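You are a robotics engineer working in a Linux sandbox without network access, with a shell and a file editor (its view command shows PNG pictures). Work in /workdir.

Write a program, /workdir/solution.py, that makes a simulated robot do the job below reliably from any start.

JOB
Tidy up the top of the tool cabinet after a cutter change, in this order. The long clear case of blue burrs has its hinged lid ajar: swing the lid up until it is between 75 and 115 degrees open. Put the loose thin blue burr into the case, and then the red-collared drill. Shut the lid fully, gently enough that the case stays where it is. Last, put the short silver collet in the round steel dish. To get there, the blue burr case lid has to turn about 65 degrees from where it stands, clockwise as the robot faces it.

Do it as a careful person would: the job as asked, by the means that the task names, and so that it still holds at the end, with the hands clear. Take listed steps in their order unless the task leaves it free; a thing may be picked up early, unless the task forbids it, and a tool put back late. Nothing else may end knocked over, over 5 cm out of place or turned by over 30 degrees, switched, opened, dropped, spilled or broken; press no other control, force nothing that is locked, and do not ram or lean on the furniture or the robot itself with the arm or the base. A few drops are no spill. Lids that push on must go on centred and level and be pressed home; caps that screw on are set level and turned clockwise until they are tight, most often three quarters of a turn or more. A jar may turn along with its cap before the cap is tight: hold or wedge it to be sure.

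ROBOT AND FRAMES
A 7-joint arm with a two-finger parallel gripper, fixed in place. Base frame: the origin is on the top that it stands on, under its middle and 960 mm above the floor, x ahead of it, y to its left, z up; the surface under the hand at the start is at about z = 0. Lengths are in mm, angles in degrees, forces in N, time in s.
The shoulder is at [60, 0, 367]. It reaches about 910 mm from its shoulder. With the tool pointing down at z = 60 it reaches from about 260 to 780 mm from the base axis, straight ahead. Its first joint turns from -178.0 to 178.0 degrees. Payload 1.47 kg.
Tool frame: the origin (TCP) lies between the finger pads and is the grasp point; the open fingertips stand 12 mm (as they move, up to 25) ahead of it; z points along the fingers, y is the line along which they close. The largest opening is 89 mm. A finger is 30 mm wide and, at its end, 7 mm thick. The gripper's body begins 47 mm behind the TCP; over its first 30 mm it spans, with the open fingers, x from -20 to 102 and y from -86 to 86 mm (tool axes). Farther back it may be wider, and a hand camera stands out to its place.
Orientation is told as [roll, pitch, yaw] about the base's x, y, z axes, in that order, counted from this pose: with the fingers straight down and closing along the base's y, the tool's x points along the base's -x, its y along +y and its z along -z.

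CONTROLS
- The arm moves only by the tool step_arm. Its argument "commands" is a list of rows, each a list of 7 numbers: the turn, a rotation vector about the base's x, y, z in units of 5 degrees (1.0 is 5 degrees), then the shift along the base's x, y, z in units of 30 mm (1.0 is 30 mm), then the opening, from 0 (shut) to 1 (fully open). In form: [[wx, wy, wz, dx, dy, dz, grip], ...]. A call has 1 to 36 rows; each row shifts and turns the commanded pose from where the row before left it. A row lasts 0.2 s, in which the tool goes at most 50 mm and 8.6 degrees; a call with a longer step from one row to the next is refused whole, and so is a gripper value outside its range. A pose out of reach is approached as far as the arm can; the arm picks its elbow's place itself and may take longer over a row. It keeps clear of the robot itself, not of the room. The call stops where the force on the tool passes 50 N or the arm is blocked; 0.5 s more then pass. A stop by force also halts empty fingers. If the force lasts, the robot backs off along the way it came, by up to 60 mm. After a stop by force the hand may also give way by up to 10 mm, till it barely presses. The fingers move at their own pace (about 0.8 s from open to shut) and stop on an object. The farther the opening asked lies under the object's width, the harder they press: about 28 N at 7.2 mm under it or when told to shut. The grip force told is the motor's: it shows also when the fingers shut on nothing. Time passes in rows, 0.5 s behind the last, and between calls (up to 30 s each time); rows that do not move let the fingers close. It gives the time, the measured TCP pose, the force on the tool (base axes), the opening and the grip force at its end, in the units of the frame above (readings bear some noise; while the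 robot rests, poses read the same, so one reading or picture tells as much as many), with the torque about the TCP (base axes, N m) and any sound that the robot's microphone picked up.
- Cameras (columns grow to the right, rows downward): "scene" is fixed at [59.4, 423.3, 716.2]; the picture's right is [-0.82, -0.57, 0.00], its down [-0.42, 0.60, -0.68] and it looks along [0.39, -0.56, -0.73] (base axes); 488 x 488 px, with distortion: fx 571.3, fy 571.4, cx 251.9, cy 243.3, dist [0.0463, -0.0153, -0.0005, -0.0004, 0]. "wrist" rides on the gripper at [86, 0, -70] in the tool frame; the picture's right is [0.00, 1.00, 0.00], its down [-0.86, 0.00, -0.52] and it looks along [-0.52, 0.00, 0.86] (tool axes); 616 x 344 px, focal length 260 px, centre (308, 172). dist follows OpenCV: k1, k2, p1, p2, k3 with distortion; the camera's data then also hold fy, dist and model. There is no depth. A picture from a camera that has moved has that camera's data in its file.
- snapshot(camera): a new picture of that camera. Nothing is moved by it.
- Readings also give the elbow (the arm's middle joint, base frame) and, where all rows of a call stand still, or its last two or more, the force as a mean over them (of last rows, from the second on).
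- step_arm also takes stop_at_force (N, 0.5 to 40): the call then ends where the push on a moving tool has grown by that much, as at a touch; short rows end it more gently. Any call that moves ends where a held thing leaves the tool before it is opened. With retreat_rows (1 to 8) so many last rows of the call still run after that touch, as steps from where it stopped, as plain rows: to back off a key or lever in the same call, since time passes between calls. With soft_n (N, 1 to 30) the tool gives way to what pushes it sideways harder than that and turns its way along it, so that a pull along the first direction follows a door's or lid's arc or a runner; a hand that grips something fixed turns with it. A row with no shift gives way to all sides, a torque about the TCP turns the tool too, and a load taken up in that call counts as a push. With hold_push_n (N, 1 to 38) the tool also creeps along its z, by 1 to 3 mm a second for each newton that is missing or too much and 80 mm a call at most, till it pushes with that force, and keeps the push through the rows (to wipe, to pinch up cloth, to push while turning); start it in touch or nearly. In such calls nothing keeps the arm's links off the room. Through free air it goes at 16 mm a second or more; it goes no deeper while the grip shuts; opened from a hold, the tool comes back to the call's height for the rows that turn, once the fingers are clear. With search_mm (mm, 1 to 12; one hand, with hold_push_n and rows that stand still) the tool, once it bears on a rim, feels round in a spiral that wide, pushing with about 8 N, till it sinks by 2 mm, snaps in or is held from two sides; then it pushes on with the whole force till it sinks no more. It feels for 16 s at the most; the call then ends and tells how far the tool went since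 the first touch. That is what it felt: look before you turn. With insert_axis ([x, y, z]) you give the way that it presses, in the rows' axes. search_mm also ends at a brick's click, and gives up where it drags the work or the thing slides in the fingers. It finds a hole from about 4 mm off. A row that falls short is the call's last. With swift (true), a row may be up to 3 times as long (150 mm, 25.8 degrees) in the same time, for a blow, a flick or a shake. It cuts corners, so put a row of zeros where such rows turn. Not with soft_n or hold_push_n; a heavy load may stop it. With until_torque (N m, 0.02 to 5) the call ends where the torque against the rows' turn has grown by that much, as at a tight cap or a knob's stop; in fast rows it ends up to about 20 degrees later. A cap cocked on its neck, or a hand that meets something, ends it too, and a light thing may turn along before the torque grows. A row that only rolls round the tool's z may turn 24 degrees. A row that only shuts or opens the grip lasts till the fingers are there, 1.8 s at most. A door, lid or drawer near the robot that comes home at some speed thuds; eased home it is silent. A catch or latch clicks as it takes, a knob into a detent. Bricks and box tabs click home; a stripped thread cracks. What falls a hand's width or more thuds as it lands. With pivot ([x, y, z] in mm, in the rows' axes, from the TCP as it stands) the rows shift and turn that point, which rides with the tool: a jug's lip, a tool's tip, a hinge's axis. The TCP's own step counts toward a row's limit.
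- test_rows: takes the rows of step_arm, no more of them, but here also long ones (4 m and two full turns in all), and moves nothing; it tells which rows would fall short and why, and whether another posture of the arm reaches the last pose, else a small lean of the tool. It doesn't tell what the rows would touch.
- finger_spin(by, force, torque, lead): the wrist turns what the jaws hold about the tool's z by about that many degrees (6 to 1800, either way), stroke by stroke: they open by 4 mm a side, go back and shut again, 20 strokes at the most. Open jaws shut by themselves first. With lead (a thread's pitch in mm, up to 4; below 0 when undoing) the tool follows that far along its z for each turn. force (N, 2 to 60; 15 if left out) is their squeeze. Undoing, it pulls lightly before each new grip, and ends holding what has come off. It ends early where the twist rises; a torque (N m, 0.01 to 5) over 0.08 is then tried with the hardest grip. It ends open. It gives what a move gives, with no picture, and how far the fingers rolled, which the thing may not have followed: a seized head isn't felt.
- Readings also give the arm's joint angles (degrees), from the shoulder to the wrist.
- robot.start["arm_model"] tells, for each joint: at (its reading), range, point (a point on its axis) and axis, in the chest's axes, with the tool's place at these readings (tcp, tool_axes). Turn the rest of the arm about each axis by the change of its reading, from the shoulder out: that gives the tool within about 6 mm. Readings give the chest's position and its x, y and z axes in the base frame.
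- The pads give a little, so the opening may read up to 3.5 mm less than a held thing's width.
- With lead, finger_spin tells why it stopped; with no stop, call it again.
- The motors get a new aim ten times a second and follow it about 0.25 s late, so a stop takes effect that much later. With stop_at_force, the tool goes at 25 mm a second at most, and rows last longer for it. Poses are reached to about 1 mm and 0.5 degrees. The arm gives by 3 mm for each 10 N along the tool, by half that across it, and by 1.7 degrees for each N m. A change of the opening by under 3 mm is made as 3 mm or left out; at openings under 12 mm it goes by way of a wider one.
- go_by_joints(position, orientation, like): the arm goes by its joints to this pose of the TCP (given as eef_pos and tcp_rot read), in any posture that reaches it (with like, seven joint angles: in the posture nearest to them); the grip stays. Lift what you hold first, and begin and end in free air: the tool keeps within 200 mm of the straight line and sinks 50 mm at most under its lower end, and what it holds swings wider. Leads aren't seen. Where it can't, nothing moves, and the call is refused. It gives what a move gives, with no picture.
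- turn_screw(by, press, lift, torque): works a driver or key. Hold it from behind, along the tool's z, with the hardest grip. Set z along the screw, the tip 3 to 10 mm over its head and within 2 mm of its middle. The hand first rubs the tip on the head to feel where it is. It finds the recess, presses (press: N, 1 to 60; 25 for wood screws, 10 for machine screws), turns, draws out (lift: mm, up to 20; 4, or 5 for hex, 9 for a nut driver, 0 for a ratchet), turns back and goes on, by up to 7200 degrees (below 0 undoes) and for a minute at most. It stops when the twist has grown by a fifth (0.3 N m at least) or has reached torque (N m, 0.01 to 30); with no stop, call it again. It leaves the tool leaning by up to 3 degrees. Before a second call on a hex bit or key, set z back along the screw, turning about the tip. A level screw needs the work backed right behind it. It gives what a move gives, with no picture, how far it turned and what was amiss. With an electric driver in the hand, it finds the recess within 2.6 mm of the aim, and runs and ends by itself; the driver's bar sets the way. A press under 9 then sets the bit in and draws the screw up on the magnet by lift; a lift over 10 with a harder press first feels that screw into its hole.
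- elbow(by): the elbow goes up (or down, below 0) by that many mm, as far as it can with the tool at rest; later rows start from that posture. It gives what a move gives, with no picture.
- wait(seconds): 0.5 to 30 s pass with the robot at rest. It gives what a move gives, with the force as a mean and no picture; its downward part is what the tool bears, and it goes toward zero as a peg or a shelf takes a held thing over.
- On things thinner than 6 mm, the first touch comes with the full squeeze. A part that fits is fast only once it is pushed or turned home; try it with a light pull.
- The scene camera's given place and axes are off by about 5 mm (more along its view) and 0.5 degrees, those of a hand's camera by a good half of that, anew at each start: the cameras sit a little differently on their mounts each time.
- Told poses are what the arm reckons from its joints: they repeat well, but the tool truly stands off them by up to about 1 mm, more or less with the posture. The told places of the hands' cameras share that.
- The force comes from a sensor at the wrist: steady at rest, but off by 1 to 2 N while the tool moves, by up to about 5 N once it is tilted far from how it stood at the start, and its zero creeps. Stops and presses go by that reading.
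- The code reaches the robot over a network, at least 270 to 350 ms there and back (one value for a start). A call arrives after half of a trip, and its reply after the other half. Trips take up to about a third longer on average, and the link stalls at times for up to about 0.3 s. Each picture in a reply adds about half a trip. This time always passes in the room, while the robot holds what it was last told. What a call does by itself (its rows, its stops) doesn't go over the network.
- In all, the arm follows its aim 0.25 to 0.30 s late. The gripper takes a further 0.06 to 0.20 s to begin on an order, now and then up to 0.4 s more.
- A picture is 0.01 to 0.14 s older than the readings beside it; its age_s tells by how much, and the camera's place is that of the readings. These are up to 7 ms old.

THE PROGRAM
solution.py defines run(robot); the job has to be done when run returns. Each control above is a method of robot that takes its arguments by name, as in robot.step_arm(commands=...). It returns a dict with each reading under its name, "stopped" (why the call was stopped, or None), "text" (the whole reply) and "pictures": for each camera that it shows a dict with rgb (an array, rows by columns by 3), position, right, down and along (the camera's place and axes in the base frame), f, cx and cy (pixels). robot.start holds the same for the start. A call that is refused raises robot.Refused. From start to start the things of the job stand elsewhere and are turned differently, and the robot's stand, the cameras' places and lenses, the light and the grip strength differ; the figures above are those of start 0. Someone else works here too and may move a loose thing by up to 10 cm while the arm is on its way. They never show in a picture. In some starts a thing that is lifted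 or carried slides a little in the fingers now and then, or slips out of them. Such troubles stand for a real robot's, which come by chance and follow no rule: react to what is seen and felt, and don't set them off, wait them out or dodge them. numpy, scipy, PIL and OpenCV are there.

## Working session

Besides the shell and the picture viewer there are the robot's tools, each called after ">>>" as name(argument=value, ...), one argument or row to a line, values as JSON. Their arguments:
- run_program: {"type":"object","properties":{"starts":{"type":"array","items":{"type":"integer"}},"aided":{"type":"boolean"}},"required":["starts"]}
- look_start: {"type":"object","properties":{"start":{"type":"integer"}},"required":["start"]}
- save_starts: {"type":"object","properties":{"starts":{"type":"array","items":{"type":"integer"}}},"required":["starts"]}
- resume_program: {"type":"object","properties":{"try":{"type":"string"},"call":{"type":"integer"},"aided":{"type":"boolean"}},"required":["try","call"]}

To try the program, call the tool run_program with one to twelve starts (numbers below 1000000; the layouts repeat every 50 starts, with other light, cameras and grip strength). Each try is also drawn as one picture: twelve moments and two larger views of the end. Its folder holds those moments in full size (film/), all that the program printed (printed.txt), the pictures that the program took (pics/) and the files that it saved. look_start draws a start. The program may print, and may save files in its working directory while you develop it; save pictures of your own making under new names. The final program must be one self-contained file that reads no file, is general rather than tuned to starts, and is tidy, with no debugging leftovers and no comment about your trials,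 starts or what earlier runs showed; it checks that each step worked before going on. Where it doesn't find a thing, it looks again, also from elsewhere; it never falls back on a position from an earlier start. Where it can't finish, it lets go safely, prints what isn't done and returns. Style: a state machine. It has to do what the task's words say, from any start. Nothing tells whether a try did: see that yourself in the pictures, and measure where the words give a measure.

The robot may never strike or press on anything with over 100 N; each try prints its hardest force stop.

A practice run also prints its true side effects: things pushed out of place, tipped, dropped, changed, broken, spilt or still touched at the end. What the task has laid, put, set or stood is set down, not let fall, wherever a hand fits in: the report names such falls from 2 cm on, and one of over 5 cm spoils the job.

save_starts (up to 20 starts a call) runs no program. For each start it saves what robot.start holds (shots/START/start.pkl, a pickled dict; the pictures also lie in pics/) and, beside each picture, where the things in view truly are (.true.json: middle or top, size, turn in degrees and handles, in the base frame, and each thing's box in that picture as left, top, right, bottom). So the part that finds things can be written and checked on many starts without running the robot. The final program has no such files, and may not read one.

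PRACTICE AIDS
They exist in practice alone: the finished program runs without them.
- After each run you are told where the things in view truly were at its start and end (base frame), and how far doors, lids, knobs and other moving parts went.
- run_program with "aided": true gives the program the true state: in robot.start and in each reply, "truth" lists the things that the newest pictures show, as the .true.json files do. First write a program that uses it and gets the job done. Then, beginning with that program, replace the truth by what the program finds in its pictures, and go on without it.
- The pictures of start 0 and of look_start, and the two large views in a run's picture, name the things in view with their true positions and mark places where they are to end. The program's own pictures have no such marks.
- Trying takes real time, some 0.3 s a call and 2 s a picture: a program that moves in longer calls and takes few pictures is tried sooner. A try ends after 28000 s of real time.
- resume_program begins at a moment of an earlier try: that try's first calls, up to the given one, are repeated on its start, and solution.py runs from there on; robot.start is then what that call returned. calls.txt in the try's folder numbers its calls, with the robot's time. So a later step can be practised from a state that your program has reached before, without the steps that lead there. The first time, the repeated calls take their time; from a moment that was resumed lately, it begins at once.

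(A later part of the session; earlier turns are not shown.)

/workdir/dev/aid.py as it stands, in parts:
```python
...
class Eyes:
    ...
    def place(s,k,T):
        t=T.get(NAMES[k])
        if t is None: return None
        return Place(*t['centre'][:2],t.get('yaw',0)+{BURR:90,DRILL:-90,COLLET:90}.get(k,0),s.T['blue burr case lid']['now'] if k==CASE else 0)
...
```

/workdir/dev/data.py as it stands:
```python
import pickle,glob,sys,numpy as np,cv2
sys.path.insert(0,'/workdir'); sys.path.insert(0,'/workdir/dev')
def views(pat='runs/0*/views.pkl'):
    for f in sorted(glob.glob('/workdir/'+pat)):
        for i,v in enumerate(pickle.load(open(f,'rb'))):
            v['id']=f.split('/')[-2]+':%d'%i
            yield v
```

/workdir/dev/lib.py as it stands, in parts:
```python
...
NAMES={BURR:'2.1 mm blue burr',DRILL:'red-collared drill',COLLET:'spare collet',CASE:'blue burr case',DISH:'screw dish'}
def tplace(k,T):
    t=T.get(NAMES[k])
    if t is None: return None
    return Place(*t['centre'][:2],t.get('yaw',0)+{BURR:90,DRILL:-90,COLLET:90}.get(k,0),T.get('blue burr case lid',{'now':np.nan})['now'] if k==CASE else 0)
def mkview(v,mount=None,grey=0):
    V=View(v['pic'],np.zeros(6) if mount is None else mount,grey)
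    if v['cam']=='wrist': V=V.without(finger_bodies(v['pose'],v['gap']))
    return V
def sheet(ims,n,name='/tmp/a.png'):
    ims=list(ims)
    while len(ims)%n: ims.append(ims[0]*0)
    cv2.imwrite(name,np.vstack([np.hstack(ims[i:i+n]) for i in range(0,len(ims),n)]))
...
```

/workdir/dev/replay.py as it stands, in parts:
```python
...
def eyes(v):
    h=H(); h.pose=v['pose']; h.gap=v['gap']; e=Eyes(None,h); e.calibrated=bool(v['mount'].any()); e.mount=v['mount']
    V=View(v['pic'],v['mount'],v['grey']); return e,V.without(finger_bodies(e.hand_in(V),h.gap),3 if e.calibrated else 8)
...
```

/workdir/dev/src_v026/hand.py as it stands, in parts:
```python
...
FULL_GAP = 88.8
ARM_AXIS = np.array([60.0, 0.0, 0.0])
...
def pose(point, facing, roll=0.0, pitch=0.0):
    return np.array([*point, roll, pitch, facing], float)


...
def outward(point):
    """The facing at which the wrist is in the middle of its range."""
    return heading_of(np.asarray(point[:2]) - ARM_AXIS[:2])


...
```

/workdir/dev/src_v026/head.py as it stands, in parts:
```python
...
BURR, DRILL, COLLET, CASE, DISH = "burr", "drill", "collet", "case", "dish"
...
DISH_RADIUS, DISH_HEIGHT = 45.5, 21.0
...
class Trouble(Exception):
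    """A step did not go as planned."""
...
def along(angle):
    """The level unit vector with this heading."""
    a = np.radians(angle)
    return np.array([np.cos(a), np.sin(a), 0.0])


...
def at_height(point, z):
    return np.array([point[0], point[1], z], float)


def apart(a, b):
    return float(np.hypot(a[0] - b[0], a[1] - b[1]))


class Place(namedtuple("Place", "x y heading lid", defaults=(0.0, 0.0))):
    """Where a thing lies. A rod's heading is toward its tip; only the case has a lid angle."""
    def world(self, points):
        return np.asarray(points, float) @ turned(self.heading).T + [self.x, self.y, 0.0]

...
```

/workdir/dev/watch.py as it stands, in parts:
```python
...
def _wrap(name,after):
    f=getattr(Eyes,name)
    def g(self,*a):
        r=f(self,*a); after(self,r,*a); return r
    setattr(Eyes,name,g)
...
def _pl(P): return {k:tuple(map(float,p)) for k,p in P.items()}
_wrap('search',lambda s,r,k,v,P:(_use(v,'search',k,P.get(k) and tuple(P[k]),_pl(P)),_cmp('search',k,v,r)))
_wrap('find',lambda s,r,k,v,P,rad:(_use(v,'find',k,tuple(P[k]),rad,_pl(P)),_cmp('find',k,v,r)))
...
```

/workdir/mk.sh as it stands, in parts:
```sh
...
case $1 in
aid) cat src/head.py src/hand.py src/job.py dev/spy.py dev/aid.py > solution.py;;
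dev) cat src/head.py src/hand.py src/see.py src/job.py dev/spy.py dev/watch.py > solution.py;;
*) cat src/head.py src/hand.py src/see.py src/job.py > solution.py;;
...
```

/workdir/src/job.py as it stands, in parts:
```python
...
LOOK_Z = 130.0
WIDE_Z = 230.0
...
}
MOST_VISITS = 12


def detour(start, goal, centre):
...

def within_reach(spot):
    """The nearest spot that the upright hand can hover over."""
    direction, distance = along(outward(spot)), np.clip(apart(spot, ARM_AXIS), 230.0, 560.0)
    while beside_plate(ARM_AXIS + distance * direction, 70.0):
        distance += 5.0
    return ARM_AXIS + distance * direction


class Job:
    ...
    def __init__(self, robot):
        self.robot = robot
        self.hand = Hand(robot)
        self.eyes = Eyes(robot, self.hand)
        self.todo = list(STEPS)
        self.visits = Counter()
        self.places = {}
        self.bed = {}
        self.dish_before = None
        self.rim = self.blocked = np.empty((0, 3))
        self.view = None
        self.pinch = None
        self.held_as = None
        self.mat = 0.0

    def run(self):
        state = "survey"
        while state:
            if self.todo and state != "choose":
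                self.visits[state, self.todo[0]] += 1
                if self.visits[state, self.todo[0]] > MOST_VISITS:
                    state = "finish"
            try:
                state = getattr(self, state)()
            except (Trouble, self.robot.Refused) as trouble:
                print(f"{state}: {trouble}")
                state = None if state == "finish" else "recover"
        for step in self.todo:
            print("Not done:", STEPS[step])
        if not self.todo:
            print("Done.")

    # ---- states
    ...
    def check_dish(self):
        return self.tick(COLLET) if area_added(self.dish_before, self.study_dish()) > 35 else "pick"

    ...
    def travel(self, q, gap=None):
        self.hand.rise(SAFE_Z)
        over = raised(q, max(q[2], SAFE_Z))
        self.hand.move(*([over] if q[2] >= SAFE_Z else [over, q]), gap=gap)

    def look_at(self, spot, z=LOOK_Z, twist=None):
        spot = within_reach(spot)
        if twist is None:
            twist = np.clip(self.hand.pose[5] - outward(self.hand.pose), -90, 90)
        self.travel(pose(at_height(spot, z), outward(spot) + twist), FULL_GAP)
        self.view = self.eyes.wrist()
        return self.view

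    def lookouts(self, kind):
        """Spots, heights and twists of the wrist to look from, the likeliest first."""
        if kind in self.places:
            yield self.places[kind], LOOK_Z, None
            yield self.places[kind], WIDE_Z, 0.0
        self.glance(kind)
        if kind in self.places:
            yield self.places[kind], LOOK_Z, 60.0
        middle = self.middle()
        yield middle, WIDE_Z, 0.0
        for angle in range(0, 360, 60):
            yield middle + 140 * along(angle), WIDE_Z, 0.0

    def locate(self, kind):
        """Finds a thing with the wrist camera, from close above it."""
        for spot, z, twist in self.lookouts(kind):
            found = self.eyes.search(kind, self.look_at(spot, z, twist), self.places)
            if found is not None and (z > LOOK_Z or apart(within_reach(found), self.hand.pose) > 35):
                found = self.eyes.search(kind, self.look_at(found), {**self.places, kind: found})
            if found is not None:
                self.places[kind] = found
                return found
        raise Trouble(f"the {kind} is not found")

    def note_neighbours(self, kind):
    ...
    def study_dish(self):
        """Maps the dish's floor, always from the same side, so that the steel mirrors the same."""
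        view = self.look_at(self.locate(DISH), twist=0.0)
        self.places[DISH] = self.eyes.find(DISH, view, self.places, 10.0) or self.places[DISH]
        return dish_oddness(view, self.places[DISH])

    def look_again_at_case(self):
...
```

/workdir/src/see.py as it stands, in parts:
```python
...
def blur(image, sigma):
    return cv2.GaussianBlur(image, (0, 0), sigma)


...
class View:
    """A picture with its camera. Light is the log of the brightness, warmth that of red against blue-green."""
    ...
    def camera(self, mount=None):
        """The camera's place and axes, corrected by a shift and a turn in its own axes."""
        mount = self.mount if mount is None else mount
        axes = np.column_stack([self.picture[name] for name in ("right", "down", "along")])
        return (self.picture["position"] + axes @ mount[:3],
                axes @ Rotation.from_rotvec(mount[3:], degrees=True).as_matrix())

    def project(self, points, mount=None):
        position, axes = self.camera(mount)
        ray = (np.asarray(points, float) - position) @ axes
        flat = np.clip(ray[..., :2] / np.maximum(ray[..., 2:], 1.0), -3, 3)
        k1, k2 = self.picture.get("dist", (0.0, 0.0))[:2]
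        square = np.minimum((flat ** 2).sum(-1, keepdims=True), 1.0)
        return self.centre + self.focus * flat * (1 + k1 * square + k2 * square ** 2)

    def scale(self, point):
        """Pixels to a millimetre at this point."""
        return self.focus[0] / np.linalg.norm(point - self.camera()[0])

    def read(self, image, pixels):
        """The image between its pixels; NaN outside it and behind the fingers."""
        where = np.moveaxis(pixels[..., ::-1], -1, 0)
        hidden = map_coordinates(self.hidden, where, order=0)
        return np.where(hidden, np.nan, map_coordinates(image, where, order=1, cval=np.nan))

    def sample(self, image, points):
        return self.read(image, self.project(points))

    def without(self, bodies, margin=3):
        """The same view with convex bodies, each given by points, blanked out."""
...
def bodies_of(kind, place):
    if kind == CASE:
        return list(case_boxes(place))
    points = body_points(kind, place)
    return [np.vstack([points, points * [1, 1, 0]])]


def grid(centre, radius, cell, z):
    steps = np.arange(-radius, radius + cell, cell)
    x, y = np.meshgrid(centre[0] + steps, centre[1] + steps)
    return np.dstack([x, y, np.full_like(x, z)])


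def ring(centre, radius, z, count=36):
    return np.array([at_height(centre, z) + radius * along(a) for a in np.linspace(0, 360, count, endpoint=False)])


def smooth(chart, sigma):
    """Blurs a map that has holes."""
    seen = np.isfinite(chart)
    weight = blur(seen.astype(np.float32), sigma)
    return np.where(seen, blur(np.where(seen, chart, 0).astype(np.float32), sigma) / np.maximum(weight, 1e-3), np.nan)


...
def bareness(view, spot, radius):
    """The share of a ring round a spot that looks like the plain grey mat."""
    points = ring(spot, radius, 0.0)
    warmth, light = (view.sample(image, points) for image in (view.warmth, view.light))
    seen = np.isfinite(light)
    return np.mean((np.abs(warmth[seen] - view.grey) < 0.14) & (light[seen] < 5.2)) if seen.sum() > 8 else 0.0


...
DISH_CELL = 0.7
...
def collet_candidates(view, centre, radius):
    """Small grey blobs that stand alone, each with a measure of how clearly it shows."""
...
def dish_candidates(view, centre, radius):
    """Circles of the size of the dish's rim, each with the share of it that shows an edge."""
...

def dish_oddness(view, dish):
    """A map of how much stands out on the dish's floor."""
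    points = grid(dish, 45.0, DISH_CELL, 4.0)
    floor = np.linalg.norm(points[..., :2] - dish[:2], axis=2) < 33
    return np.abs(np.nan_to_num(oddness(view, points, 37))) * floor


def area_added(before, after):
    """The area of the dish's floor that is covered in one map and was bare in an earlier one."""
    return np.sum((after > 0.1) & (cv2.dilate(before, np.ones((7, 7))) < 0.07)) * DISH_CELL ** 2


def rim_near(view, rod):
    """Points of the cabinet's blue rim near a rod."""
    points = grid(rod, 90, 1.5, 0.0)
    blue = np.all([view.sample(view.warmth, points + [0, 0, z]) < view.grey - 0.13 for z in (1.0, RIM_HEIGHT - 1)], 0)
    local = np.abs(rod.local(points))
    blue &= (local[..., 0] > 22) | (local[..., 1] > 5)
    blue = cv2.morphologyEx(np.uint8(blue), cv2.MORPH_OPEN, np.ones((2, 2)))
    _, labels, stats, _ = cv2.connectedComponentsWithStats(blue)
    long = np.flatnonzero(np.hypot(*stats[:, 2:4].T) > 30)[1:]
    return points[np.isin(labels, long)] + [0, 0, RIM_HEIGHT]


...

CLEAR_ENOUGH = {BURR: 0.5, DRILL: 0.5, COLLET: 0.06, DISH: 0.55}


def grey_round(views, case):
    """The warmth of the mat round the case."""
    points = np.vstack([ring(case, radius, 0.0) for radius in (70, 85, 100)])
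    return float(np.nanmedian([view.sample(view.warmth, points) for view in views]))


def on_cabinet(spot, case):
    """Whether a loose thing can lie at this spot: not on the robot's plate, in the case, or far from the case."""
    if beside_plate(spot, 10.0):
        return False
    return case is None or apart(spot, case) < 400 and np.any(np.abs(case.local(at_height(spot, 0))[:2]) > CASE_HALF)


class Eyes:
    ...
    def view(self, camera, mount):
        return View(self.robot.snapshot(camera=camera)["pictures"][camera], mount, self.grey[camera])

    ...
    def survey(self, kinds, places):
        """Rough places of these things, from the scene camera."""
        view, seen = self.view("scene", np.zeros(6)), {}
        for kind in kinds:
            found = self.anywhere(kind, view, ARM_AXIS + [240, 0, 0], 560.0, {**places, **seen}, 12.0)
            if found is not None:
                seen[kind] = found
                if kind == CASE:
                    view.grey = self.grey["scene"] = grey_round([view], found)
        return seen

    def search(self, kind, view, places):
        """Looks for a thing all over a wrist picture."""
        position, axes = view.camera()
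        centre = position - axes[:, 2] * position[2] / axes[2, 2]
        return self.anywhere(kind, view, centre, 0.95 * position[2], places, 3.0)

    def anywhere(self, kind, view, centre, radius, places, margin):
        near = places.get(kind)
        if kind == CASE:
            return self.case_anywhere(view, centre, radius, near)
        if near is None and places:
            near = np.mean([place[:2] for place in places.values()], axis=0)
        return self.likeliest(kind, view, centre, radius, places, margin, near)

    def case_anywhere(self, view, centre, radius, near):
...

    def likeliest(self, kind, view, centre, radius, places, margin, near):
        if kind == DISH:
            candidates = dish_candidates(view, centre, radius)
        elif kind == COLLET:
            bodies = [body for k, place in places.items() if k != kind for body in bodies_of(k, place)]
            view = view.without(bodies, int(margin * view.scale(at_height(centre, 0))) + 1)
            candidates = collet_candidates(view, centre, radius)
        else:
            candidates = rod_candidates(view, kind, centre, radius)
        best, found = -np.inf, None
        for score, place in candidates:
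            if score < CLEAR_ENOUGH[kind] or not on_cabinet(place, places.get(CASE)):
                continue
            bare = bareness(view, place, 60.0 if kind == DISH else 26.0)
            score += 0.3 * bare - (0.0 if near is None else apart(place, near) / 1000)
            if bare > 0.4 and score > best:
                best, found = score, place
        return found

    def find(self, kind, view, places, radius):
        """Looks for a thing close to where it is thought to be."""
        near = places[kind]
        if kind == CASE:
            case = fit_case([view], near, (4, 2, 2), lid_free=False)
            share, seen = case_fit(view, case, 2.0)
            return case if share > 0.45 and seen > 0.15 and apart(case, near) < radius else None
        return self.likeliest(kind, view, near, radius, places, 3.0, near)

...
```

```bash
cd /workdir/dev && cat show2.py; python3 - <<'E'
from lib import *
import pickle
L=pickle.load(open('/workdir/runs/027_start0/views.pkl','rb'))
ims=[]
def mark(n,pts):
    v=L[n]; V=View(v['pic'],v['mount'],v['grey']); im=cv2.cvtColor(v['pic']['rgb'],cv2.COLOR_RGB2BGR).copy()
    for p in pts: cv2.circle(im,tuple(np.rint(V.project(at_height(p,5))).astype(int)),14,(0,255,255),1)
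    cv2.putText(im,str(n),(5,20),0,0.7,(0,255,255),2)
    o=np.zeros((488,616,3),np.uint8); o[:im.shape[0],:im.shape[1]]=im; ims.append(o)
c=Place(466,-95,166+90)
W=lambda x,y:c.world([x,y,0])
for n,l in enumerate(L):
    if 18<n<34: print(n,l['cam'],l['state'],[u[:2] for u in l['uses']],l['pose'].round())
mark(27,[]); mark(29,[W(125.7,-183.1)]); mark(31,[(617,205),(129,-163)]); mark(32,[W(-374.6,175.3)]); mark(69,[W(203.5,-232.2)]); mark(79,[W(131,-247)])
sheet(ims,3)
E
```

```text
from lib import *
import sys
out=[]; S=float(sys.argv[1]); half=(int(sys.argv[2]),)*2; n=int(sys.argv[3]); C={}
for s in sys.argv[4:]:
    name,i,k=s.split(':')
    if name not in C: C[name]=pickle.load(open(f'/workdir/runs/{name[:3]}_start{name[4:]}/views.pkl','rb'))
    vs=C[name]; v=vs[int(i)]; V=View(v['pic'],v['mount'],v['grey']); A={}
    for w in vs[:int(i)+1]: A.update(w['truth'])
    t=tplace(k,A); c=A[NAMES[k]]['centre']
    u=np.clip(V.project(c).astype(int),half,np.subtract((616,344),half))
    im=v['pic']['rgb'][u[1]-half[1]:u[1]+half[1],u[0]-half[0]:u[0]+half[0],::-1]
    im=cv2.resize(np.uint8(255*(im/255)**.7),None,fx=S,fy=S,interpolation=cv2.INTER_CUBIC); cv2.putText(im,s,(3,15),0,.45,(0,255,255),1)
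    if k==COLLET:
        for e in(-9,9):
            p=(V.project(np.array(c)+e*along(t.heading))-u+half+.5)*S; cv2.circle(im,tuple(p.astype(int)),2,(0,0,255),-1)
    out.append(im)
sheet(out,n)
19 wrist ['shut_lid:shut'] [('find', 'case')] [452.  17. 106.   0.  -0.  28.]
20 wrist ['shut_lid:shut'] [('search', 'case')] [418.  80. 130.  -0.  -0.  27.]
21 wrist ['pick:collet'] [('search', 'dish')] [ 491. -112.  130.   -0.    0.   -0.]
22 wrist ['pick:collet'] [('find', 'dish')] [ 488. -110.  130.   -0.   -0.  -15.]
23 wrist ['pick:collet'] [('search', 'collet')] [354. -13. 129.   0.  -0.  -3.]
24 wrist ['pick:collet'] [('find', 'collet')] [350. -12. 104.  -0.   0. -90.]
25 wrist ['pick:collet'] [('glint', 'collet')] [350. -12.  64.  -0.   0. -89.]
26 wrist ['check_dish:collet'] [('search', 'dish')] [ 486. -110.  129.   -0.    0.  -14.]
27 wrist ['check_dish:collet'] [('find', 'dish')] [ 486. -110.  130.   -0.   -0.  -15.]
28 wrist ['pick:collet'] [('search', 'collet')] [464. -94. 130.  -0.   0. -13.]
29 wrist ['pick:collet'] [('search', 'collet')] [464. -94. 230.  -0.   0. -13.]
30 wrist ['pick:collet'] [('search', 'collet')] [ 257. -172.  129.    0.    0.  -41.]
31 scene ['pick:collet'] [] [ 257. -172.  129.    0.    0.  -41.]
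32 wrist ['pick:collet'] [('search', 'collet')] [586. 194. 130.   0.   0.  80.]
33 wrist ['pick:collet'] [('find', 'collet')] [726. 226. 104.   0.   0.  98.]
```

View /tmp/a.png

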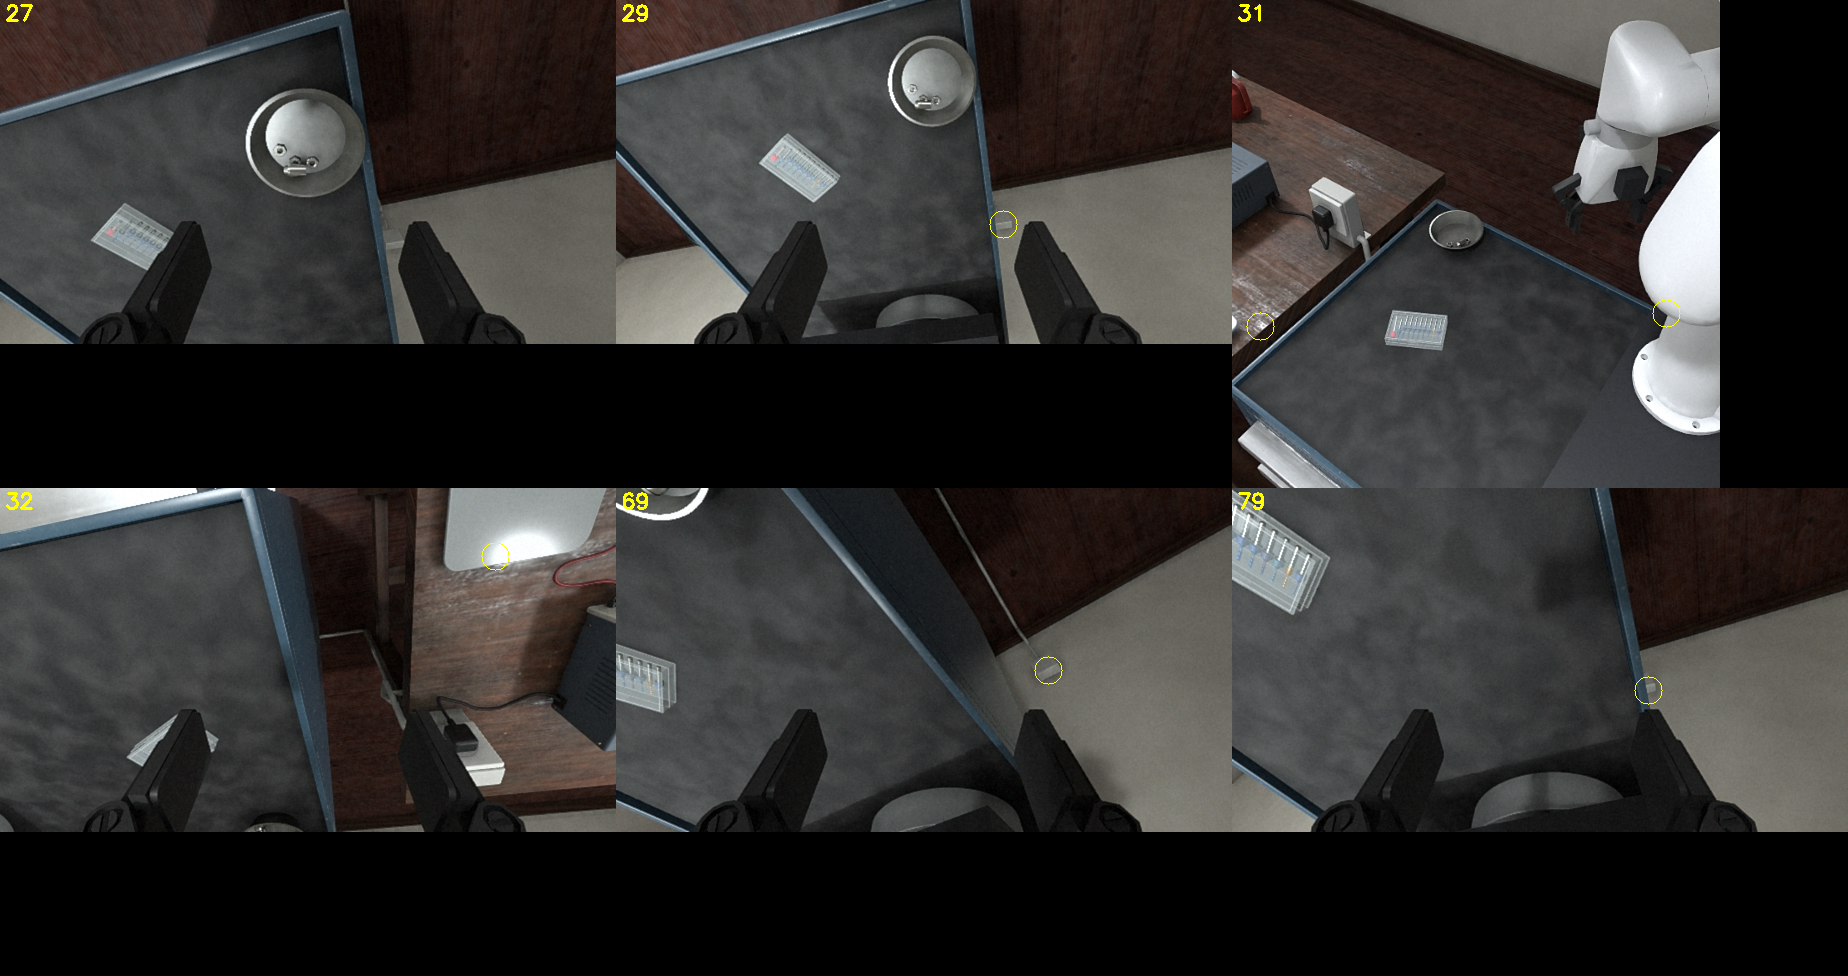

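```bash
cd /workdir && python3 - <<'E'
p='src/see.py'; s=open(p).read()
def rep(a,b,n=1):
    global s
    assert s.count(a)==n,(a,s.count(a))
    s=s.replace(a,b)
i=s.index('def dish_oddness'); j=s.index('def rim_near')
s=s[:i]+'''def dish_map(view, dish):
    """The light on the dish, as seen from straight above."""
    return smooth(view.sample(view.light, grid(dish, DISH_RADIUS, DISH_CELL, 8.0)), 0.7)


def area_changed(before, after):
    """The area inside the dish that differs between two maps, where they match best."""
    inside = np.linalg.norm(grid((0, 0), DISH_RADIUS, DISH_CELL, 0.0), axis=2) < DISH_RADIUS - 5
    areas = []
    for shift in product(range(-4, 5), repeat=2):
        change = np.nan_to_num(np.roll(after, shift, (0, 1)) - before).astype(np.float32)
        change -= blur(change.clip(-0.15, 0.15), 12.0) + np.median(change)
        patches = cv2.morphologyEx(np.uint8(np.abs(change) > 0.15), cv2.MORPH_OPEN, np.ones((3, 3)))
        areas.append(patches[inside].sum() * DISH_CELL ** 2)
    return min(areas)


def beyond_rim(view, spot, case):
    """Whether the cabinet's blue rim runs between a spot and the case."""
    lines = np.linspace(at_height(spot, 0), ring(case, 30.0, 0.0, 5), int(apart(spot, case)) + 2)
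    blue = view.sample(blur(view.warmth, 1.0), lines) < view.grey - 0.12
    return blue.any(0).sum() >= 4


'''+s[j:]
open(p,'w').write(s)
E
cd dev; cat > t_dish.py <<'E'
from lib import *
import glob,sys
for f in sorted(glob.glob('/workdir/runs/02[6-9]*/views.pkl')+glob.glob('/workdir/runs/0[3-9]*/views.pkl')):
    L=pickle.load(open(f,'rb')); M=[]; A={}
    for n,v in enumerate(L):
        A.update(v['truth'])
        for u in v['uses']:
            if u[0]=='find' and u[1]==DISH and u[3]==10.0:
                V=View(v['pic'],v['mount'],v['grey']); c=list(dish_candidates(V,u[2],10.0))
                d=c[0][1] if c else Place(*u[2]); t=A[NAMES[COLLET]]['centre']
                M.append((n,dish_map(V,d),round(apart(t,d))))
    print(f.split('/')[-2],[(n,r,round(area_changed(M[0][1],m))) for n,m,r in M[1:]])
E
python3 t_dish.py; cat > t_rim.py <<'E'
from lib import *
import glob,sys
C=Counter()
for f in sorted(glob.glob('/workdir/runs/02[2-9]*/views.pkl')):
    L=pickle.load(open(f,'rb')); A={}
    for n,v in enumerate(L):
        A.update(v['truth'])
        if NAMES[CASE] not in A or NAMES[COLLET] not in A: continue
        if not(v['cam']=='scene' or any(u[1]==COLLET and u[0] in('search','find') for u in v['uses'])): continue
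        P={k:tplace(k,A) for k in NAMES if NAMES[k] in A}
        if not np.isfinite(P[CASE].lid): P[CASE]=P[CASE]._replace(lid=30)
        V=mkview(v,v['mount'],v['grey'])
        if v['cam']=='scene': V.grey=grey_round([V],P[CASE]); centre,rad,mg=ARM_AXIS+[240,0,0],560,12
        else:
            pos,ax=V.camera(); centre=pos-ax[:,2]*pos[2]/ax[2,2]; rad=.95*pos[2]; mg=3
        V=V.without([b for k,p in P.items() if k!=COLLET for b in bodies_of(k,p)],int(mg*V.scale(at_height(centre,0)))+1)
        for sc,p in collet_candidates(V,centre,rad):
            if sc<0.06 or not on_cabinet(p,P[CASE]) or bareness(V,p,26.)<=.4: continue
            good=apart(p,P[COLLET])<25; b=beyond_rim(V,p,P[CASE]); C[v['cam'],good,bool(b)]+=1
            if good==b: print(f.split('/')[-2],n,v['cam'],'TRUE rejected' if good else 'false kept',np.round(p[:2]),round(sc,2))
print(C)
E
time python3 t_rim.py | tail -40
```

```text
026_start0 []
026_start1 [(42, 68, 26)]
026_start2 [(28, 91, 142), (35, 1, 330)]
026_start4 []
026_start9 [(40, 12, 620)]
027_start0 [(27, 27, 353)]
027_start1 [(38, 126, 27), (45, 6, 248)]
027_start2 [(27, 61, 117), (33, 10, 352)]
027_start4 []
027_start9 [(40, 3, 462)]
025_start29 24 wrist false kept [409. -39.] 0.08
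025_start29 26 wrist false kept [288. -37.] 0.07
025_start30 0 scene false kept [423. 228.] 0.08
025_start30 0 scene false kept [ 74. 261.] 0.14
025_start30 23 wrist false kept [278.   6.] 0.07
025_start30 24 wrist false kept [354.   6.] 0.08
025_start31 0 scene false kept [ 65. 253.] 0.19
025_start31 30 wrist false kept [240. -37.] 0.06
025_start31 34 wrist false kept [333. -10.] 0.06
025_start33 27 wrist false kept [353.  -3.] 0.09
025_start33 27 wrist false kept [241. -36.] 0.08
025_start33 28 wrist false kept [228.   6.] 0.07
025_start34 0 scene false kept [ 44. 244.] 0.22
025_start34 0 scene false kept [ 71. 238.] 0.14
025_start34 27 wrist false kept [348.  -2.] 0.11
025_start34 27 wrist false kept [225.   5.] 0.06
025_start34 28 wrist false kept [225.   5.] 0.06
025_start35 0 scene false kept [534. 196.] 0.16
025_start36 26 wrist false kept [401.  64.] 0.08
025_start37 0 scene false kept [228. -39.] 0.06
025_start37 23 wrist false kept [270. -37.] 0.08
025_start38 24 wrist false kept [279. -39.] 0.07
025_start38 26 wrist false kept [240. -34.] 0.06
026_start1 56 wrist false kept [293. -38.] 0.06
026_start2 29 wrist false kept [365.  74.] 0.06
026_start9 36 wrist false kept [303.   3.] 0.07
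027_start0 23 wrist false kept [290. -87.] 0.06
027_start0 31 scene false kept [ 129. -157.] 0.16
027_start0 61 wrist false kept [282. -45.] 0.07
027_start0 61 wrist false kept [294. -87.] 0.06
027_start0 73 scene false kept [ 129. -163.] 0.18
027_start0 78 wrist false kept [288. -85.] 0.06
027_start0 83 scene false kept [ 128. -160.] 0.19
027_start0 97 scene false kept [ 128. -161.] 0.17
027_start0 111 scene false kept [ 128. -161.] 0.17
027_start0 116 wrist false kept [278. -46.] 0.06
027_start2 24 wrist false kept [227.   5.] 0.06
027_start2 28 wrist false kept [364.  74.] 0.07
027_start9 36 wrist false kept [303.   2.] 0.07
Counter({('wrist', True, False): 142, ('scene', False, True): 118, ('wrist', False, False): 86, ('scene', True, False): 45, ('wrist', False, True): 34, ('scene', False, False): 24})
real	1m45.631s
user	1m32.794s
sys	0m8.861s
```

```bash
cd /workdir/dev; cat > t_dish2.py <<'E'
from lib import *
import glob,sys
ims=[]
for f in sys.argv[1:]:
    L=pickle.load(open(f'/workdir/runs/{f}/views.pkl','rb')); M=[]; A={}
    for n,v in enumerate(L):
        A.update(v['truth'])
        for u in v['uses']:
            if u[0]=='find' and u[1]==DISH and u[3]==10.0:
                V=View(v['pic'],v['mount'],v['grey']); c=list(dish_candidates(V,u[2],10.0))
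                d=c[0][1] if c else Place(*u[2]); M.append(dish_map(V,d)); print(f,n,v['pose'].round(1),np.round(d[:2],1),A[NAMES[DISH]]['centre'])
    M=(M+[M[0]]*3)[:3]
    for m in M: ims.append(np.uint8(np.clip((np.nan_to_num(m)-3)*95,0,255)))
    for m in M[1:]: ims.append(np.uint8(np.clip(128+np.nan_to_num(m-M[0])*300,0,255)))
sheet([cv2.resize(i,None,fx=2,fy=2) for i in ims],5)
E
python3 t_dish2.py 027_start2 027_start1 027_start0 027_start9
```

```text
027_start2 22 [ 2.919e+02 -3.910e+01  1.298e+02  2.000e-01 -1.000e-01 -9.300e+00] [291.  -37.5] [290.0, -38.0, 11.0]
027_start2 27 [ 2.914e+02 -3.900e+01  1.300e+02 -2.000e-01  0.000e+00 -9.400e+00] [290.7 -39.2] [290.0, -38.0, 11.0]
027_start2 33 [291.5 -40.6 129.7   0.   -0.3  -9.9] [291.6 -38. ] [290.0, -38.0, 11.0]
027_start1 33 [ 4.639e+02 -3.870e+01  1.300e+02 -2.000e-01 -2.000e-01 -5.600e+00] [463.  -38.2] [463.0, -39.0, 11.0]
027_start1 38 [ 4.633e+02 -3.870e+01  1.296e+02  1.000e-01  3.000e-01 -5.100e+00] [463.1 -38.9] [463.0, -39.0, 11.0]
027_start1 45 [ 4.639e+02 -3.850e+01  1.295e+02  1.000e-01  1.000e-01 -5.700e+00] [463.2 -38.5] [463.0, -39.0, 11.0]
027_start0 22 [ 4.876e+02 -1.105e+02  1.301e+02 -2.000e-01 -1.000e-01 -1.470e+01] [ 486.6 -110.1] [487.0, -110.0, 11.0]
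027_start0 27 [ 4.864e+02 -1.102e+02  1.297e+02 -2.000e-01 -0.000e+00 -1.470e+01] [ 487.3 -111.1] [487.0, -110.0, 11.0]
027_start9 33 [ 2.762e+02 -7.690e+01  1.299e+02 -1.000e-01 -2.000e-01 -1.930e+01] [200.3 -49.7] [197.0, -49.0, 11.0]
027_start9 40 [ 2.763e+02 -7.690e+01  1.296e+02 -2.000e-01  1.000e-01 -1.930e+01] [201.  -49.7] [197.0, -49.0, 11.0]
```

View /tmp/a.png

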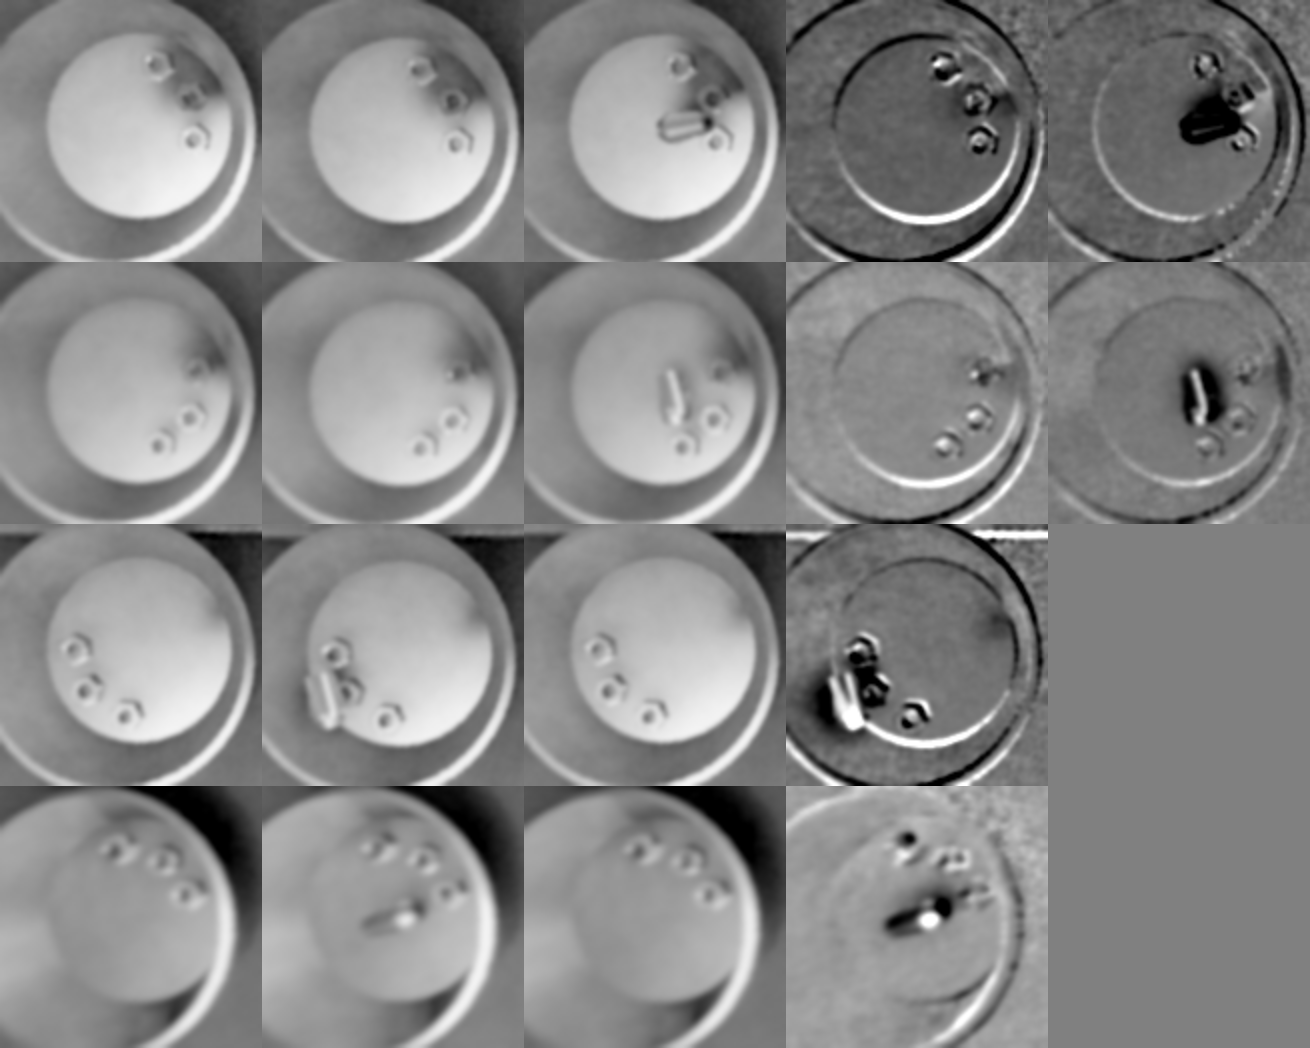

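```bash
cd /workdir && python3 - <<'E'
p='src/see.py'; s=open(p).read()
i=s.index('def dish_map'); j=s.index('def beyond_rim')
s=s[:i]+'''def dish_map(view, dish):
    """The light that comes out of the dish's mouth, from its median."""
    light = smooth(view.sample(view.light, grid(dish, DISH_RADIUS, DISH_CELL, DISH_HEIGHT)), 0.7)
    return np.nan_to_num(light - np.nanmedian(light)).astype(np.float32)


def area_changed(before, after):
    """The area of the dish's mouth that differs between two maps, where they match best."""
    mouth = np.linalg.norm(grid((0, 0), DISH_RADIUS, DISH_CELL, 0.0), axis=2) < DISH_RADIUS - 5
    least, most = cv2.erode(before, np.ones((3, 3))), cv2.dilate(before, np.ones((3, 3)))
    areas = []
    for shift in product(range(-4, 5), repeat=2):
        moved = np.roll(after, shift, (0, 1))
        moved -= np.median((moved - before)[mouth])
        areas.append(np.sum(mouth & ((moved < least - 0.1) | (moved > most + 0.1))) * DISH_CELL ** 2)
    return min(areas)


'''+s[j:]
open(p,'w').write(s)
E
cd dev; python3 t_dish.py; cat > t_col.py <<'E'
from lib import *
import glob,sys
T=[];F=[]
for f in sorted(glob.glob('/workdir/runs/02[2-9]*/views.pkl')):
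    L=pickle.load(open(f,'rb')); A={}
    for n,v in enumerate(L):
        A.update(v['truth'])
        if NAMES[CASE] not in A or NAMES[COLLET] not in A: continue
        if not(any(u[1]==COLLET and u[0] in('search',) for u in v['uses'])): continue
        P={k:tplace(k,A) for k in NAMES if NAMES[k] in A}
        if not np.isfinite(P[CASE].lid): P[CASE]=P[CASE]._replace(lid=30)
        V=mkview(v,v['mount'],v['grey'])
        pos,ax=V.camera(); centre=pos-ax[:,2]*pos[2]/ax[2,2]; rad=.95*pos[2]; mg=3
        V=V.without([b for k,p in P.items() if k!=COLLET for b in bodies_of(k,p)],int(mg*V.scale(at_height(centre,0)))+1)
        for sc,p in collet_candidates(V,centre,rad):
            if sc<0.03 or not on_cabinet(p,P[CASE]) or bareness(V,p,26.)<=.4 or beyond_rim(V,p,P[CASE]): continue
            (T if apart(p,P[COLLET])<25 else F).append((round(sc,2),f.split('/')[-2],n,round(v['pose'][2]),np.round(p[:2]).tolist()))
print([t[0] for t in sorted(T)]); print(sorted(T)[:8]); print(sorted(F)[-25:])
E
python3 t_col.py
```

```text
026_start0 []
026_start1 [(42, 68, 0)]
026_start2 [(28, 91, 102), (35, 1, 260)]
026_start4 []
026_start9 [(40, 12, 218)]
027_start0 [(27, 27, 442)]
027_start1 [(38, 126, 6), (45, 6, 274)]
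027_start2 [(27, 61, 1), (33, 10, 249)]
027_start4 []
027_start9 [(40, 3, 326)]
[0.16, 0.16, 0.16, 0.17, 0.17, 0.17, 0.17, 0.17, 0.18, 0.18, 0.19, 0.19, 0.19, 0.19, 0.2, 0.2, 0.21, 0.22, 0.22, 0.23, 0.23, 0.23, 0.23, 0.24, 0.24, 0.24, 0.25, 0.25, 0.26, 0.26, 0.26, 0.26, 0.27, 0.27, 0.27, 0.28, 0.28, 0.28, 0.29, 0.29, 0.29, 0.29, 0.29, 0.29, 0.29, 0.29, 0.29, 0.29, 0.3, 0.3, 0.3, 0.3, 0.3, 0.31, 0.31, 0.31, 0.31, 0.31, 0.31, 0.31, 0.31, 0.32, 0.32, 0.32, 0.32, 0.32, 0.32, 0.32, 0.32, 0.32, 0.32, 0.33, 0.33, 0.34, 0.34, 0.36, 0.4]
[(0.16, '023_start13', 23, 129, [242.0, -184.0]), (0.16, '023_start5', 27, 130, [301.0, 41.0]), (0.16, '024_start19', 31, 130, [349.0, -11.0]), (0.17, '023_start12', 23, 130, [351.0, 41.0]), (0.17, '023_start7', 27, 130, [351.0, 39.0]), (0.17, '024_start23', 27, 130, [239.0, -255.0]), (0.17, '025_start33', 27, 130, [302.0, 40.0]), (0.17, '027_start2', 28, 130, [268.0, 18.0])]
[(0.07, '024_start19', 31, 130, [289.0, -85.0]), (0.07, '024_start22', 29, 130, [413.0, 77.0]), (0.07, '024_start26', 23, 130, [239.0, -89.0]), (0.07, '024_start26', 23, 130, [362.0, 26.0]), (0.07, '024_start26', 23, 130, [388.0, 54.0]), (0.07, '025_start27', 23, 130, [291.0, -34.0]), (0.07, '025_start27', 32, 129, [290.0, -35.0]), (0.07, '025_start29', 26, 130, [288.0, -37.0]), (0.07, '025_start30', 23, 129, [278.0, 6.0]), (0.07, '027_start0', 61, 230, [282.0, -45.0]), (0.07, '027_start2', 28, 130, [364.0, 74.0]), (0.08, '023_start3', 29, 130, [292.0, -84.0]), (0.08, '023_start7', 27, 130, [279.0, 4.0]), (0.08, '024_start16', 23, 130, [292.0, -37.0]), (0.08, '025_start33', 27, 130, [241.0, -36.0]), (0.08, '025_start36', 26, 130, [401.0, 64.0]), (0.08, '025_start37', 23, 129, [270.0, -37.0]), (0.09, '023_start10', 31, 130, [350.0, -76.0]), (0.09, '023_start13', 23, 129, [156.0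, -257.0]), (0.09, '024_start16', 26, 130, [322.0, -34.0]), (0.09, '025_start33', 27, 130, [353.0, -3.0]), (0.1, '024_start23', 27, 130, [229.0, -348.0]), (0.11, '023_start12', 23, 130, [411.0, -34.0]), (0.11, '025_start34', 27, 130, [348.0, -2.0]), (0.13, '023_start10', 27, 130, [343.0, -94.0])]
```

```bash
cd /workdir/dev; sed -i 's/(np.nan_to_num(m)-3)\*95/(np.nan_to_num(m)+1.3)*95/' t_dish2.py; python3 t_dish2.py 026_start2 026_start9
```

```text
026_start2 23 [ 2.879e+02 -3.770e+01  1.292e+02  2.000e-01 -4.000e-01 -9.200e+00] [291.1 -38.3] [290.0, -38.0, 11.0]
026_start2 28 [ 2.916e+02 -3.750e+01  1.297e+02  1.000e-01  2.000e-01 -9.500e+00] [292.2 -38.3] [290.0, -38.0, 11.0]
026_start2 35 [ 2.901e+02 -3.860e+01  1.298e+02  1.000e-01 -1.000e-01 -9.300e+00] [291.6 -37.4] [290.0, -38.0, 11.0]
026_start9 33 [ 2.76e+02 -7.69e+01  1.30e+02 -1.00e-01 -2.00e-01 -2.00e+01] [200.  -49.3] [197.0, -49.0, 11.0]
026_start9 40 [ 2.755e+02 -7.830e+01  1.297e+02  1.000e-01 -2.000e-01 -1.980e+01] [201.1 -49.4] [197.0, -49.0, 11.0]
```

View /tmp/a.png

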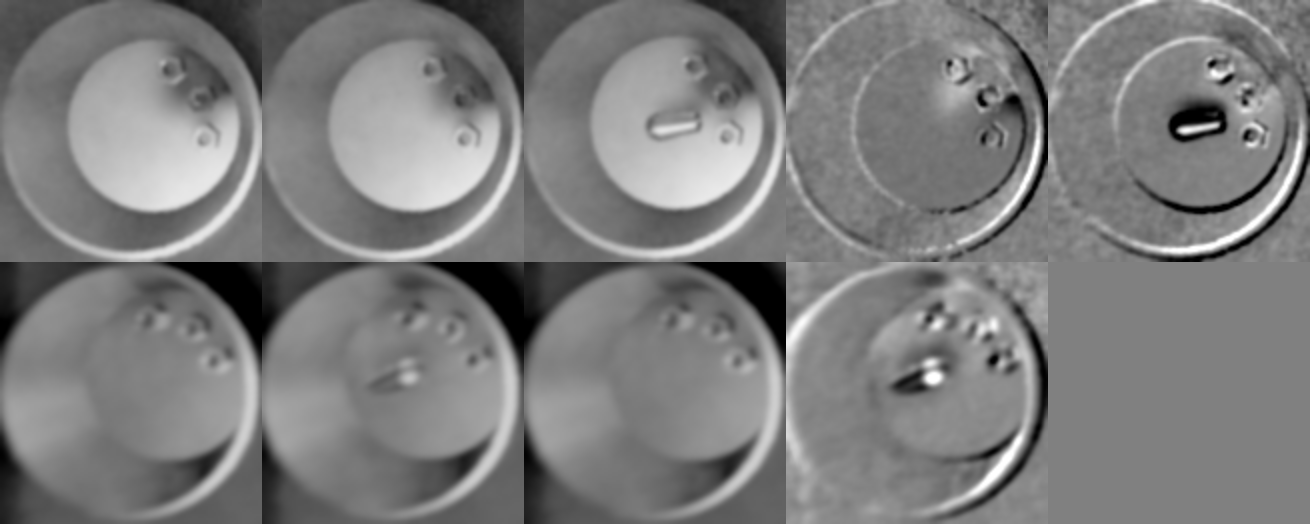

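```bash
cd /workdir && python3 - <<'E'
def rep(a,b,n=1):
    global s
    assert s.count(a)==n,(a,s.count(a))
    s=s.replace(a,b)
p='src/see.py'; s=open(p).read()
rep('''CLEAR_ENOUGH = {BURR: 0.5, DRILL: 0.5, COLLET: 0.06, DISH: 0.55}
''','''# How clearly a thing has to show: where it is expected, and in a first search of a whole picture.
FAINT = {BURR: 0.5, DRILL: 0.5, COLLET: 0.06, DISH: 0.55}
CLEAR = {**FAINT, COLLET: 0.13}
''')
rep('''found = self.anywhere(kind, view, ARM_AXIS + [240, 0, 0], 560.0, {**places, **seen}, 12.0)''',
    '''found = self.anywhere(kind, view, ARM_AXIS + [240, 0, 0], 560.0, {**places, **seen}, 12.0, FAINT)''')
rep('''    def search(self, kind, view, places):''','''    def search(self, kind, view, places, least=CLEAR):''')
rep('0.95 * position[2], places, 3.0)','0.95 * position[2], places, 3.0, least)')
rep('def anywhere(self, kind, view, centre, radius, places, margin):','def anywhere(self, kind, view, centre, radius, places, margin, least):')
rep('''        near = places.get(kind)
        if kind == CASE:
            return self.case_anywhere(view, centre, radius, near)
        if near is None and places:
            near = np.mean([place[:2] for place in places.values()], axis=0)
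        return self.likeliest(kind, view, centre, radius, places, margin, near)
''','''        if kind == CASE:
            return self.case_anywhere(view, centre, radius, places.get(CASE))
        return self.likeliest(kind, view, centre, radius, places, margin, least)
''')
rep('''    def likeliest(self, kind, view, centre, radius, places, margin, near):
''','''    def likeliest(self, kind, view, centre, radius, places, margin, least):
        case = places.get(CASE)
        near = places.get(kind, case)
''')
rep('''            if score < CLEAR_ENOUGH[kind] or not on_cabinet(place, places.get(CASE)):
                continue
''','''            if score < least[kind] or not on_cabinet(place, case):
                continue
            if kind == COLLET and case is not None and beyond_rim(view, place, case):
                continue
''')
rep('return self.likeliest(kind, view, near, radius, places, 3.0, near)','return self.likeliest(kind, view, near, radius, places, 3.0, FAINT)')
open(p,'w').write(s)

p='src/job.py'; s=open(p).read()
rep('''def within_reach(spot):
    """The nearest spot that the upright hand can hover over."""
    direction, distance = along(outward(spot)), np.clip(apart(spot, ARM_AXIS), 230.0, 560.0)
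''','''def lookout(spot, z=LOOK_Z):
    """Where within its reach the upright hand hovers to see a spot; higher up, the camera looks farther inward."""
    direction, distance = along(outward(spot)), np.clip(apart(spot, ARM_AXIS), 230.0, 560.0)
    distance = min(distance + 0.7 * max(z - LOOK_Z, 0.0), 560.0)
''')
rep('''    return ARM_AXIS + distance * direction
''','''    return at_height(ARM_AXIS + distance * direction, z)
''')
rep('''        spot = within_reach(spot)
''','''        spot = lookout(spot, z)
''')
rep('self.travel(pose(at_height(spot, z), outward(spot) + twist), FULL_GAP)','self.travel(pose(spot, outward(spot) + twist), FULL_GAP)')
rep('''        for spot, z, twist in self.lookouts(kind):
            found = self.eyes.search(kind, self.look_at(spot, z, twist), self.places)
            if found is not None and (z > LOOK_Z or apart(within_reach(found), self.hand.pose) > 35):
                found = self.eyes.search(kind, self.look_at(found), {**self.places, kind: found})
            if found is not None:
                self.places[kind] = found
                return found
        raise Trouble(f"the {kind} is not found")
''','''        least = FAINT if self.missed[kind] else CLEAR
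        for spot, z, twist in self.where_to_look(kind):
            found = self.eyes.search(kind, self.look_at(spot, z, twist), self.places, least)
            if found is not None and (z > LOOK_Z or apart(lookout(found), self.hand.pose) > 35):
                found = self.eyes.search(kind, self.look_at(found), {**self.places, kind: found}, least)
            if found is not None:
                self.places[kind] = found
                return found
        self.missed[kind] += 1
        raise Trouble(f"the {kind} is not found")
''')
rep('def lookouts(self, kind):','def where_to_look(self, kind):')
rep('''            yield middle + 140 * along(angle), WIDE_Z, 0.0
''','''            yield middle + 140 * along(angle + 30 * self.missed[kind]), WIDE_Z, 0.0
''')
rep('''        self.visits = Counter()
''','''        self.visits = Counter()
        self.missed = Counter()
''')
rep('''        self.dish_before = None
''','''        self.dish_spot = self.dish_before = None
''')
rep('''        """Maps the dish's floor, always from the same side, so that the steel mirrors the same."""
        view = self.look_at(self.locate(DISH), twist=0.0)
        self.places[DISH] = self.eyes.find(DISH, view, self.places, 10.0) or self.places[DISH]
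        return dish_oddness(view, self.places[DISH])
''','''        """Maps the dish, from the same spot each time unless it has moved, so that the steel mirrors the same."""
        dish = self.locate(DISH)
        if self.dish_spot is None or apart(dish, self.dish_spot) > 8:
            self.dish_spot = dish
        view = self.look_at(self.dish_spot, twist=0.0)
        self.places[DISH] = self.eyes.find(DISH, view, self.places, 10.0) or dish
        return dish_map(view, self.places[DISH])
''')
rep('area_added(self.dish_before, self.study_dish()) > 35','area_changed(self.dish_before, self.study_dish()) > 70')
rep('''        if not self.todo:
            return "finish"
        return {''','''        if not self.todo or max(self.missed.values(), default=0) >= MOST_SEARCHES:
            return "finish"
        return {''')
rep('MOST_VISITS = 12\n','MOST_VISITS = 12\nMOST_SEARCHES = 3\n')
open(p,'w').write(s)
p='dev/watch.py'; s=open(p).read()
s=s.replace('area_added','area_changed').replace("_wrap('search',lambda s,r,k,v,P:","_wrap('search',lambda s,r,k,v,P,*a:")
open(p,'w').write(s)
E
grep -n "within_reach\|lookouts" src/*.py dev/*.py | grep -v src_v026; cat dev/sv.py dev/replay.py
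```

```text
from lib import *
class H: pass
bad=0; W=[]
for v in shots():
    if v['cam']!='scene': continue
    e=Eyes(None,None); e.view=lambda cam,m: View(v['pic'],m,0.03)
    P=e.survey((CASE,DISH,BURR,DRILL,COLLET),{})
    for k in NAMES:
        t=tplace(k,v['all']); d=apart(P[k],t) if k in P else 999
        W.append(d)
        if d>20: print(v['id'],k,round(d),NAMES[k] in v['truth'])
print(np.percentile(W,[50,95,100]))
from lib import *
class H: pass
def uses(pat):
    for name,vs in runs(pat).items():
        A={}
        for i,v in enumerate(vs):
            A.update(v['truth'])
            if v['cam']!='wrist' or 'mount' not in v: continue
            for u in v['uses']: yield name,i,v,u,dict(A)
def eyes(v):
    h=H(); h.pose=v['pose']; h.gap=v['gap']; e=Eyes(None,h); e.calibrated=bool(v['mount'].any()); e.mount=v['mount']
    V=View(v['pic'],v['mount'],v['grey']); return e,V.without(finger_bodies(e.hand_in(V),h.gap),3 if e.calibrated else 8)
def err(k,p,t):
    l=t.local(at_height(p,0)); return np.array([l[0],l[1],wrap(p.heading-t.heading,180 if k!=CASE else 360)*(k!=DISH),p.lid-t.lid])
if __name__=='__main__':
    kinds=sys.argv[2].split(','); E={}
    for name,i,v,u,A in uses(sys.argv[1]):
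        if u[0] not in('search','find') or u[1] not in kinds: continue
        e,V=eyes(v); k=u[1]; P={a:Place(*b) for a,b in u[-1].items()}
        p=e.search(k,V,P) if u[0]=='search' else e.find(k,V,P,u[3]); t=tplace(k,{**A} if NAMES[k] in v['truth'] else {})
        if p is None or t is None:
            if (p is None)!=(t is None): print(name,i,u[0],k,p and np.round(p),t and np.round(t))
            continue
        x=err(k,p,t); E.setdefault((k,u[0]),[]).append(x)
        if (np.abs(x)>{CASE:[3,3,2,5],DISH:[6,6,1,1],COLLET:[5,3,20,1]}.get(k,[3.5,3,8,1])).any() and e.calibrated: print(name,i,u[0],k,x.round(1))
    for k,x in E.items(): x=np.array(x); print(k,len(x),x.mean(0).round(1),x.std(0).round(1),np.abs(x).max(0).round(1))
```

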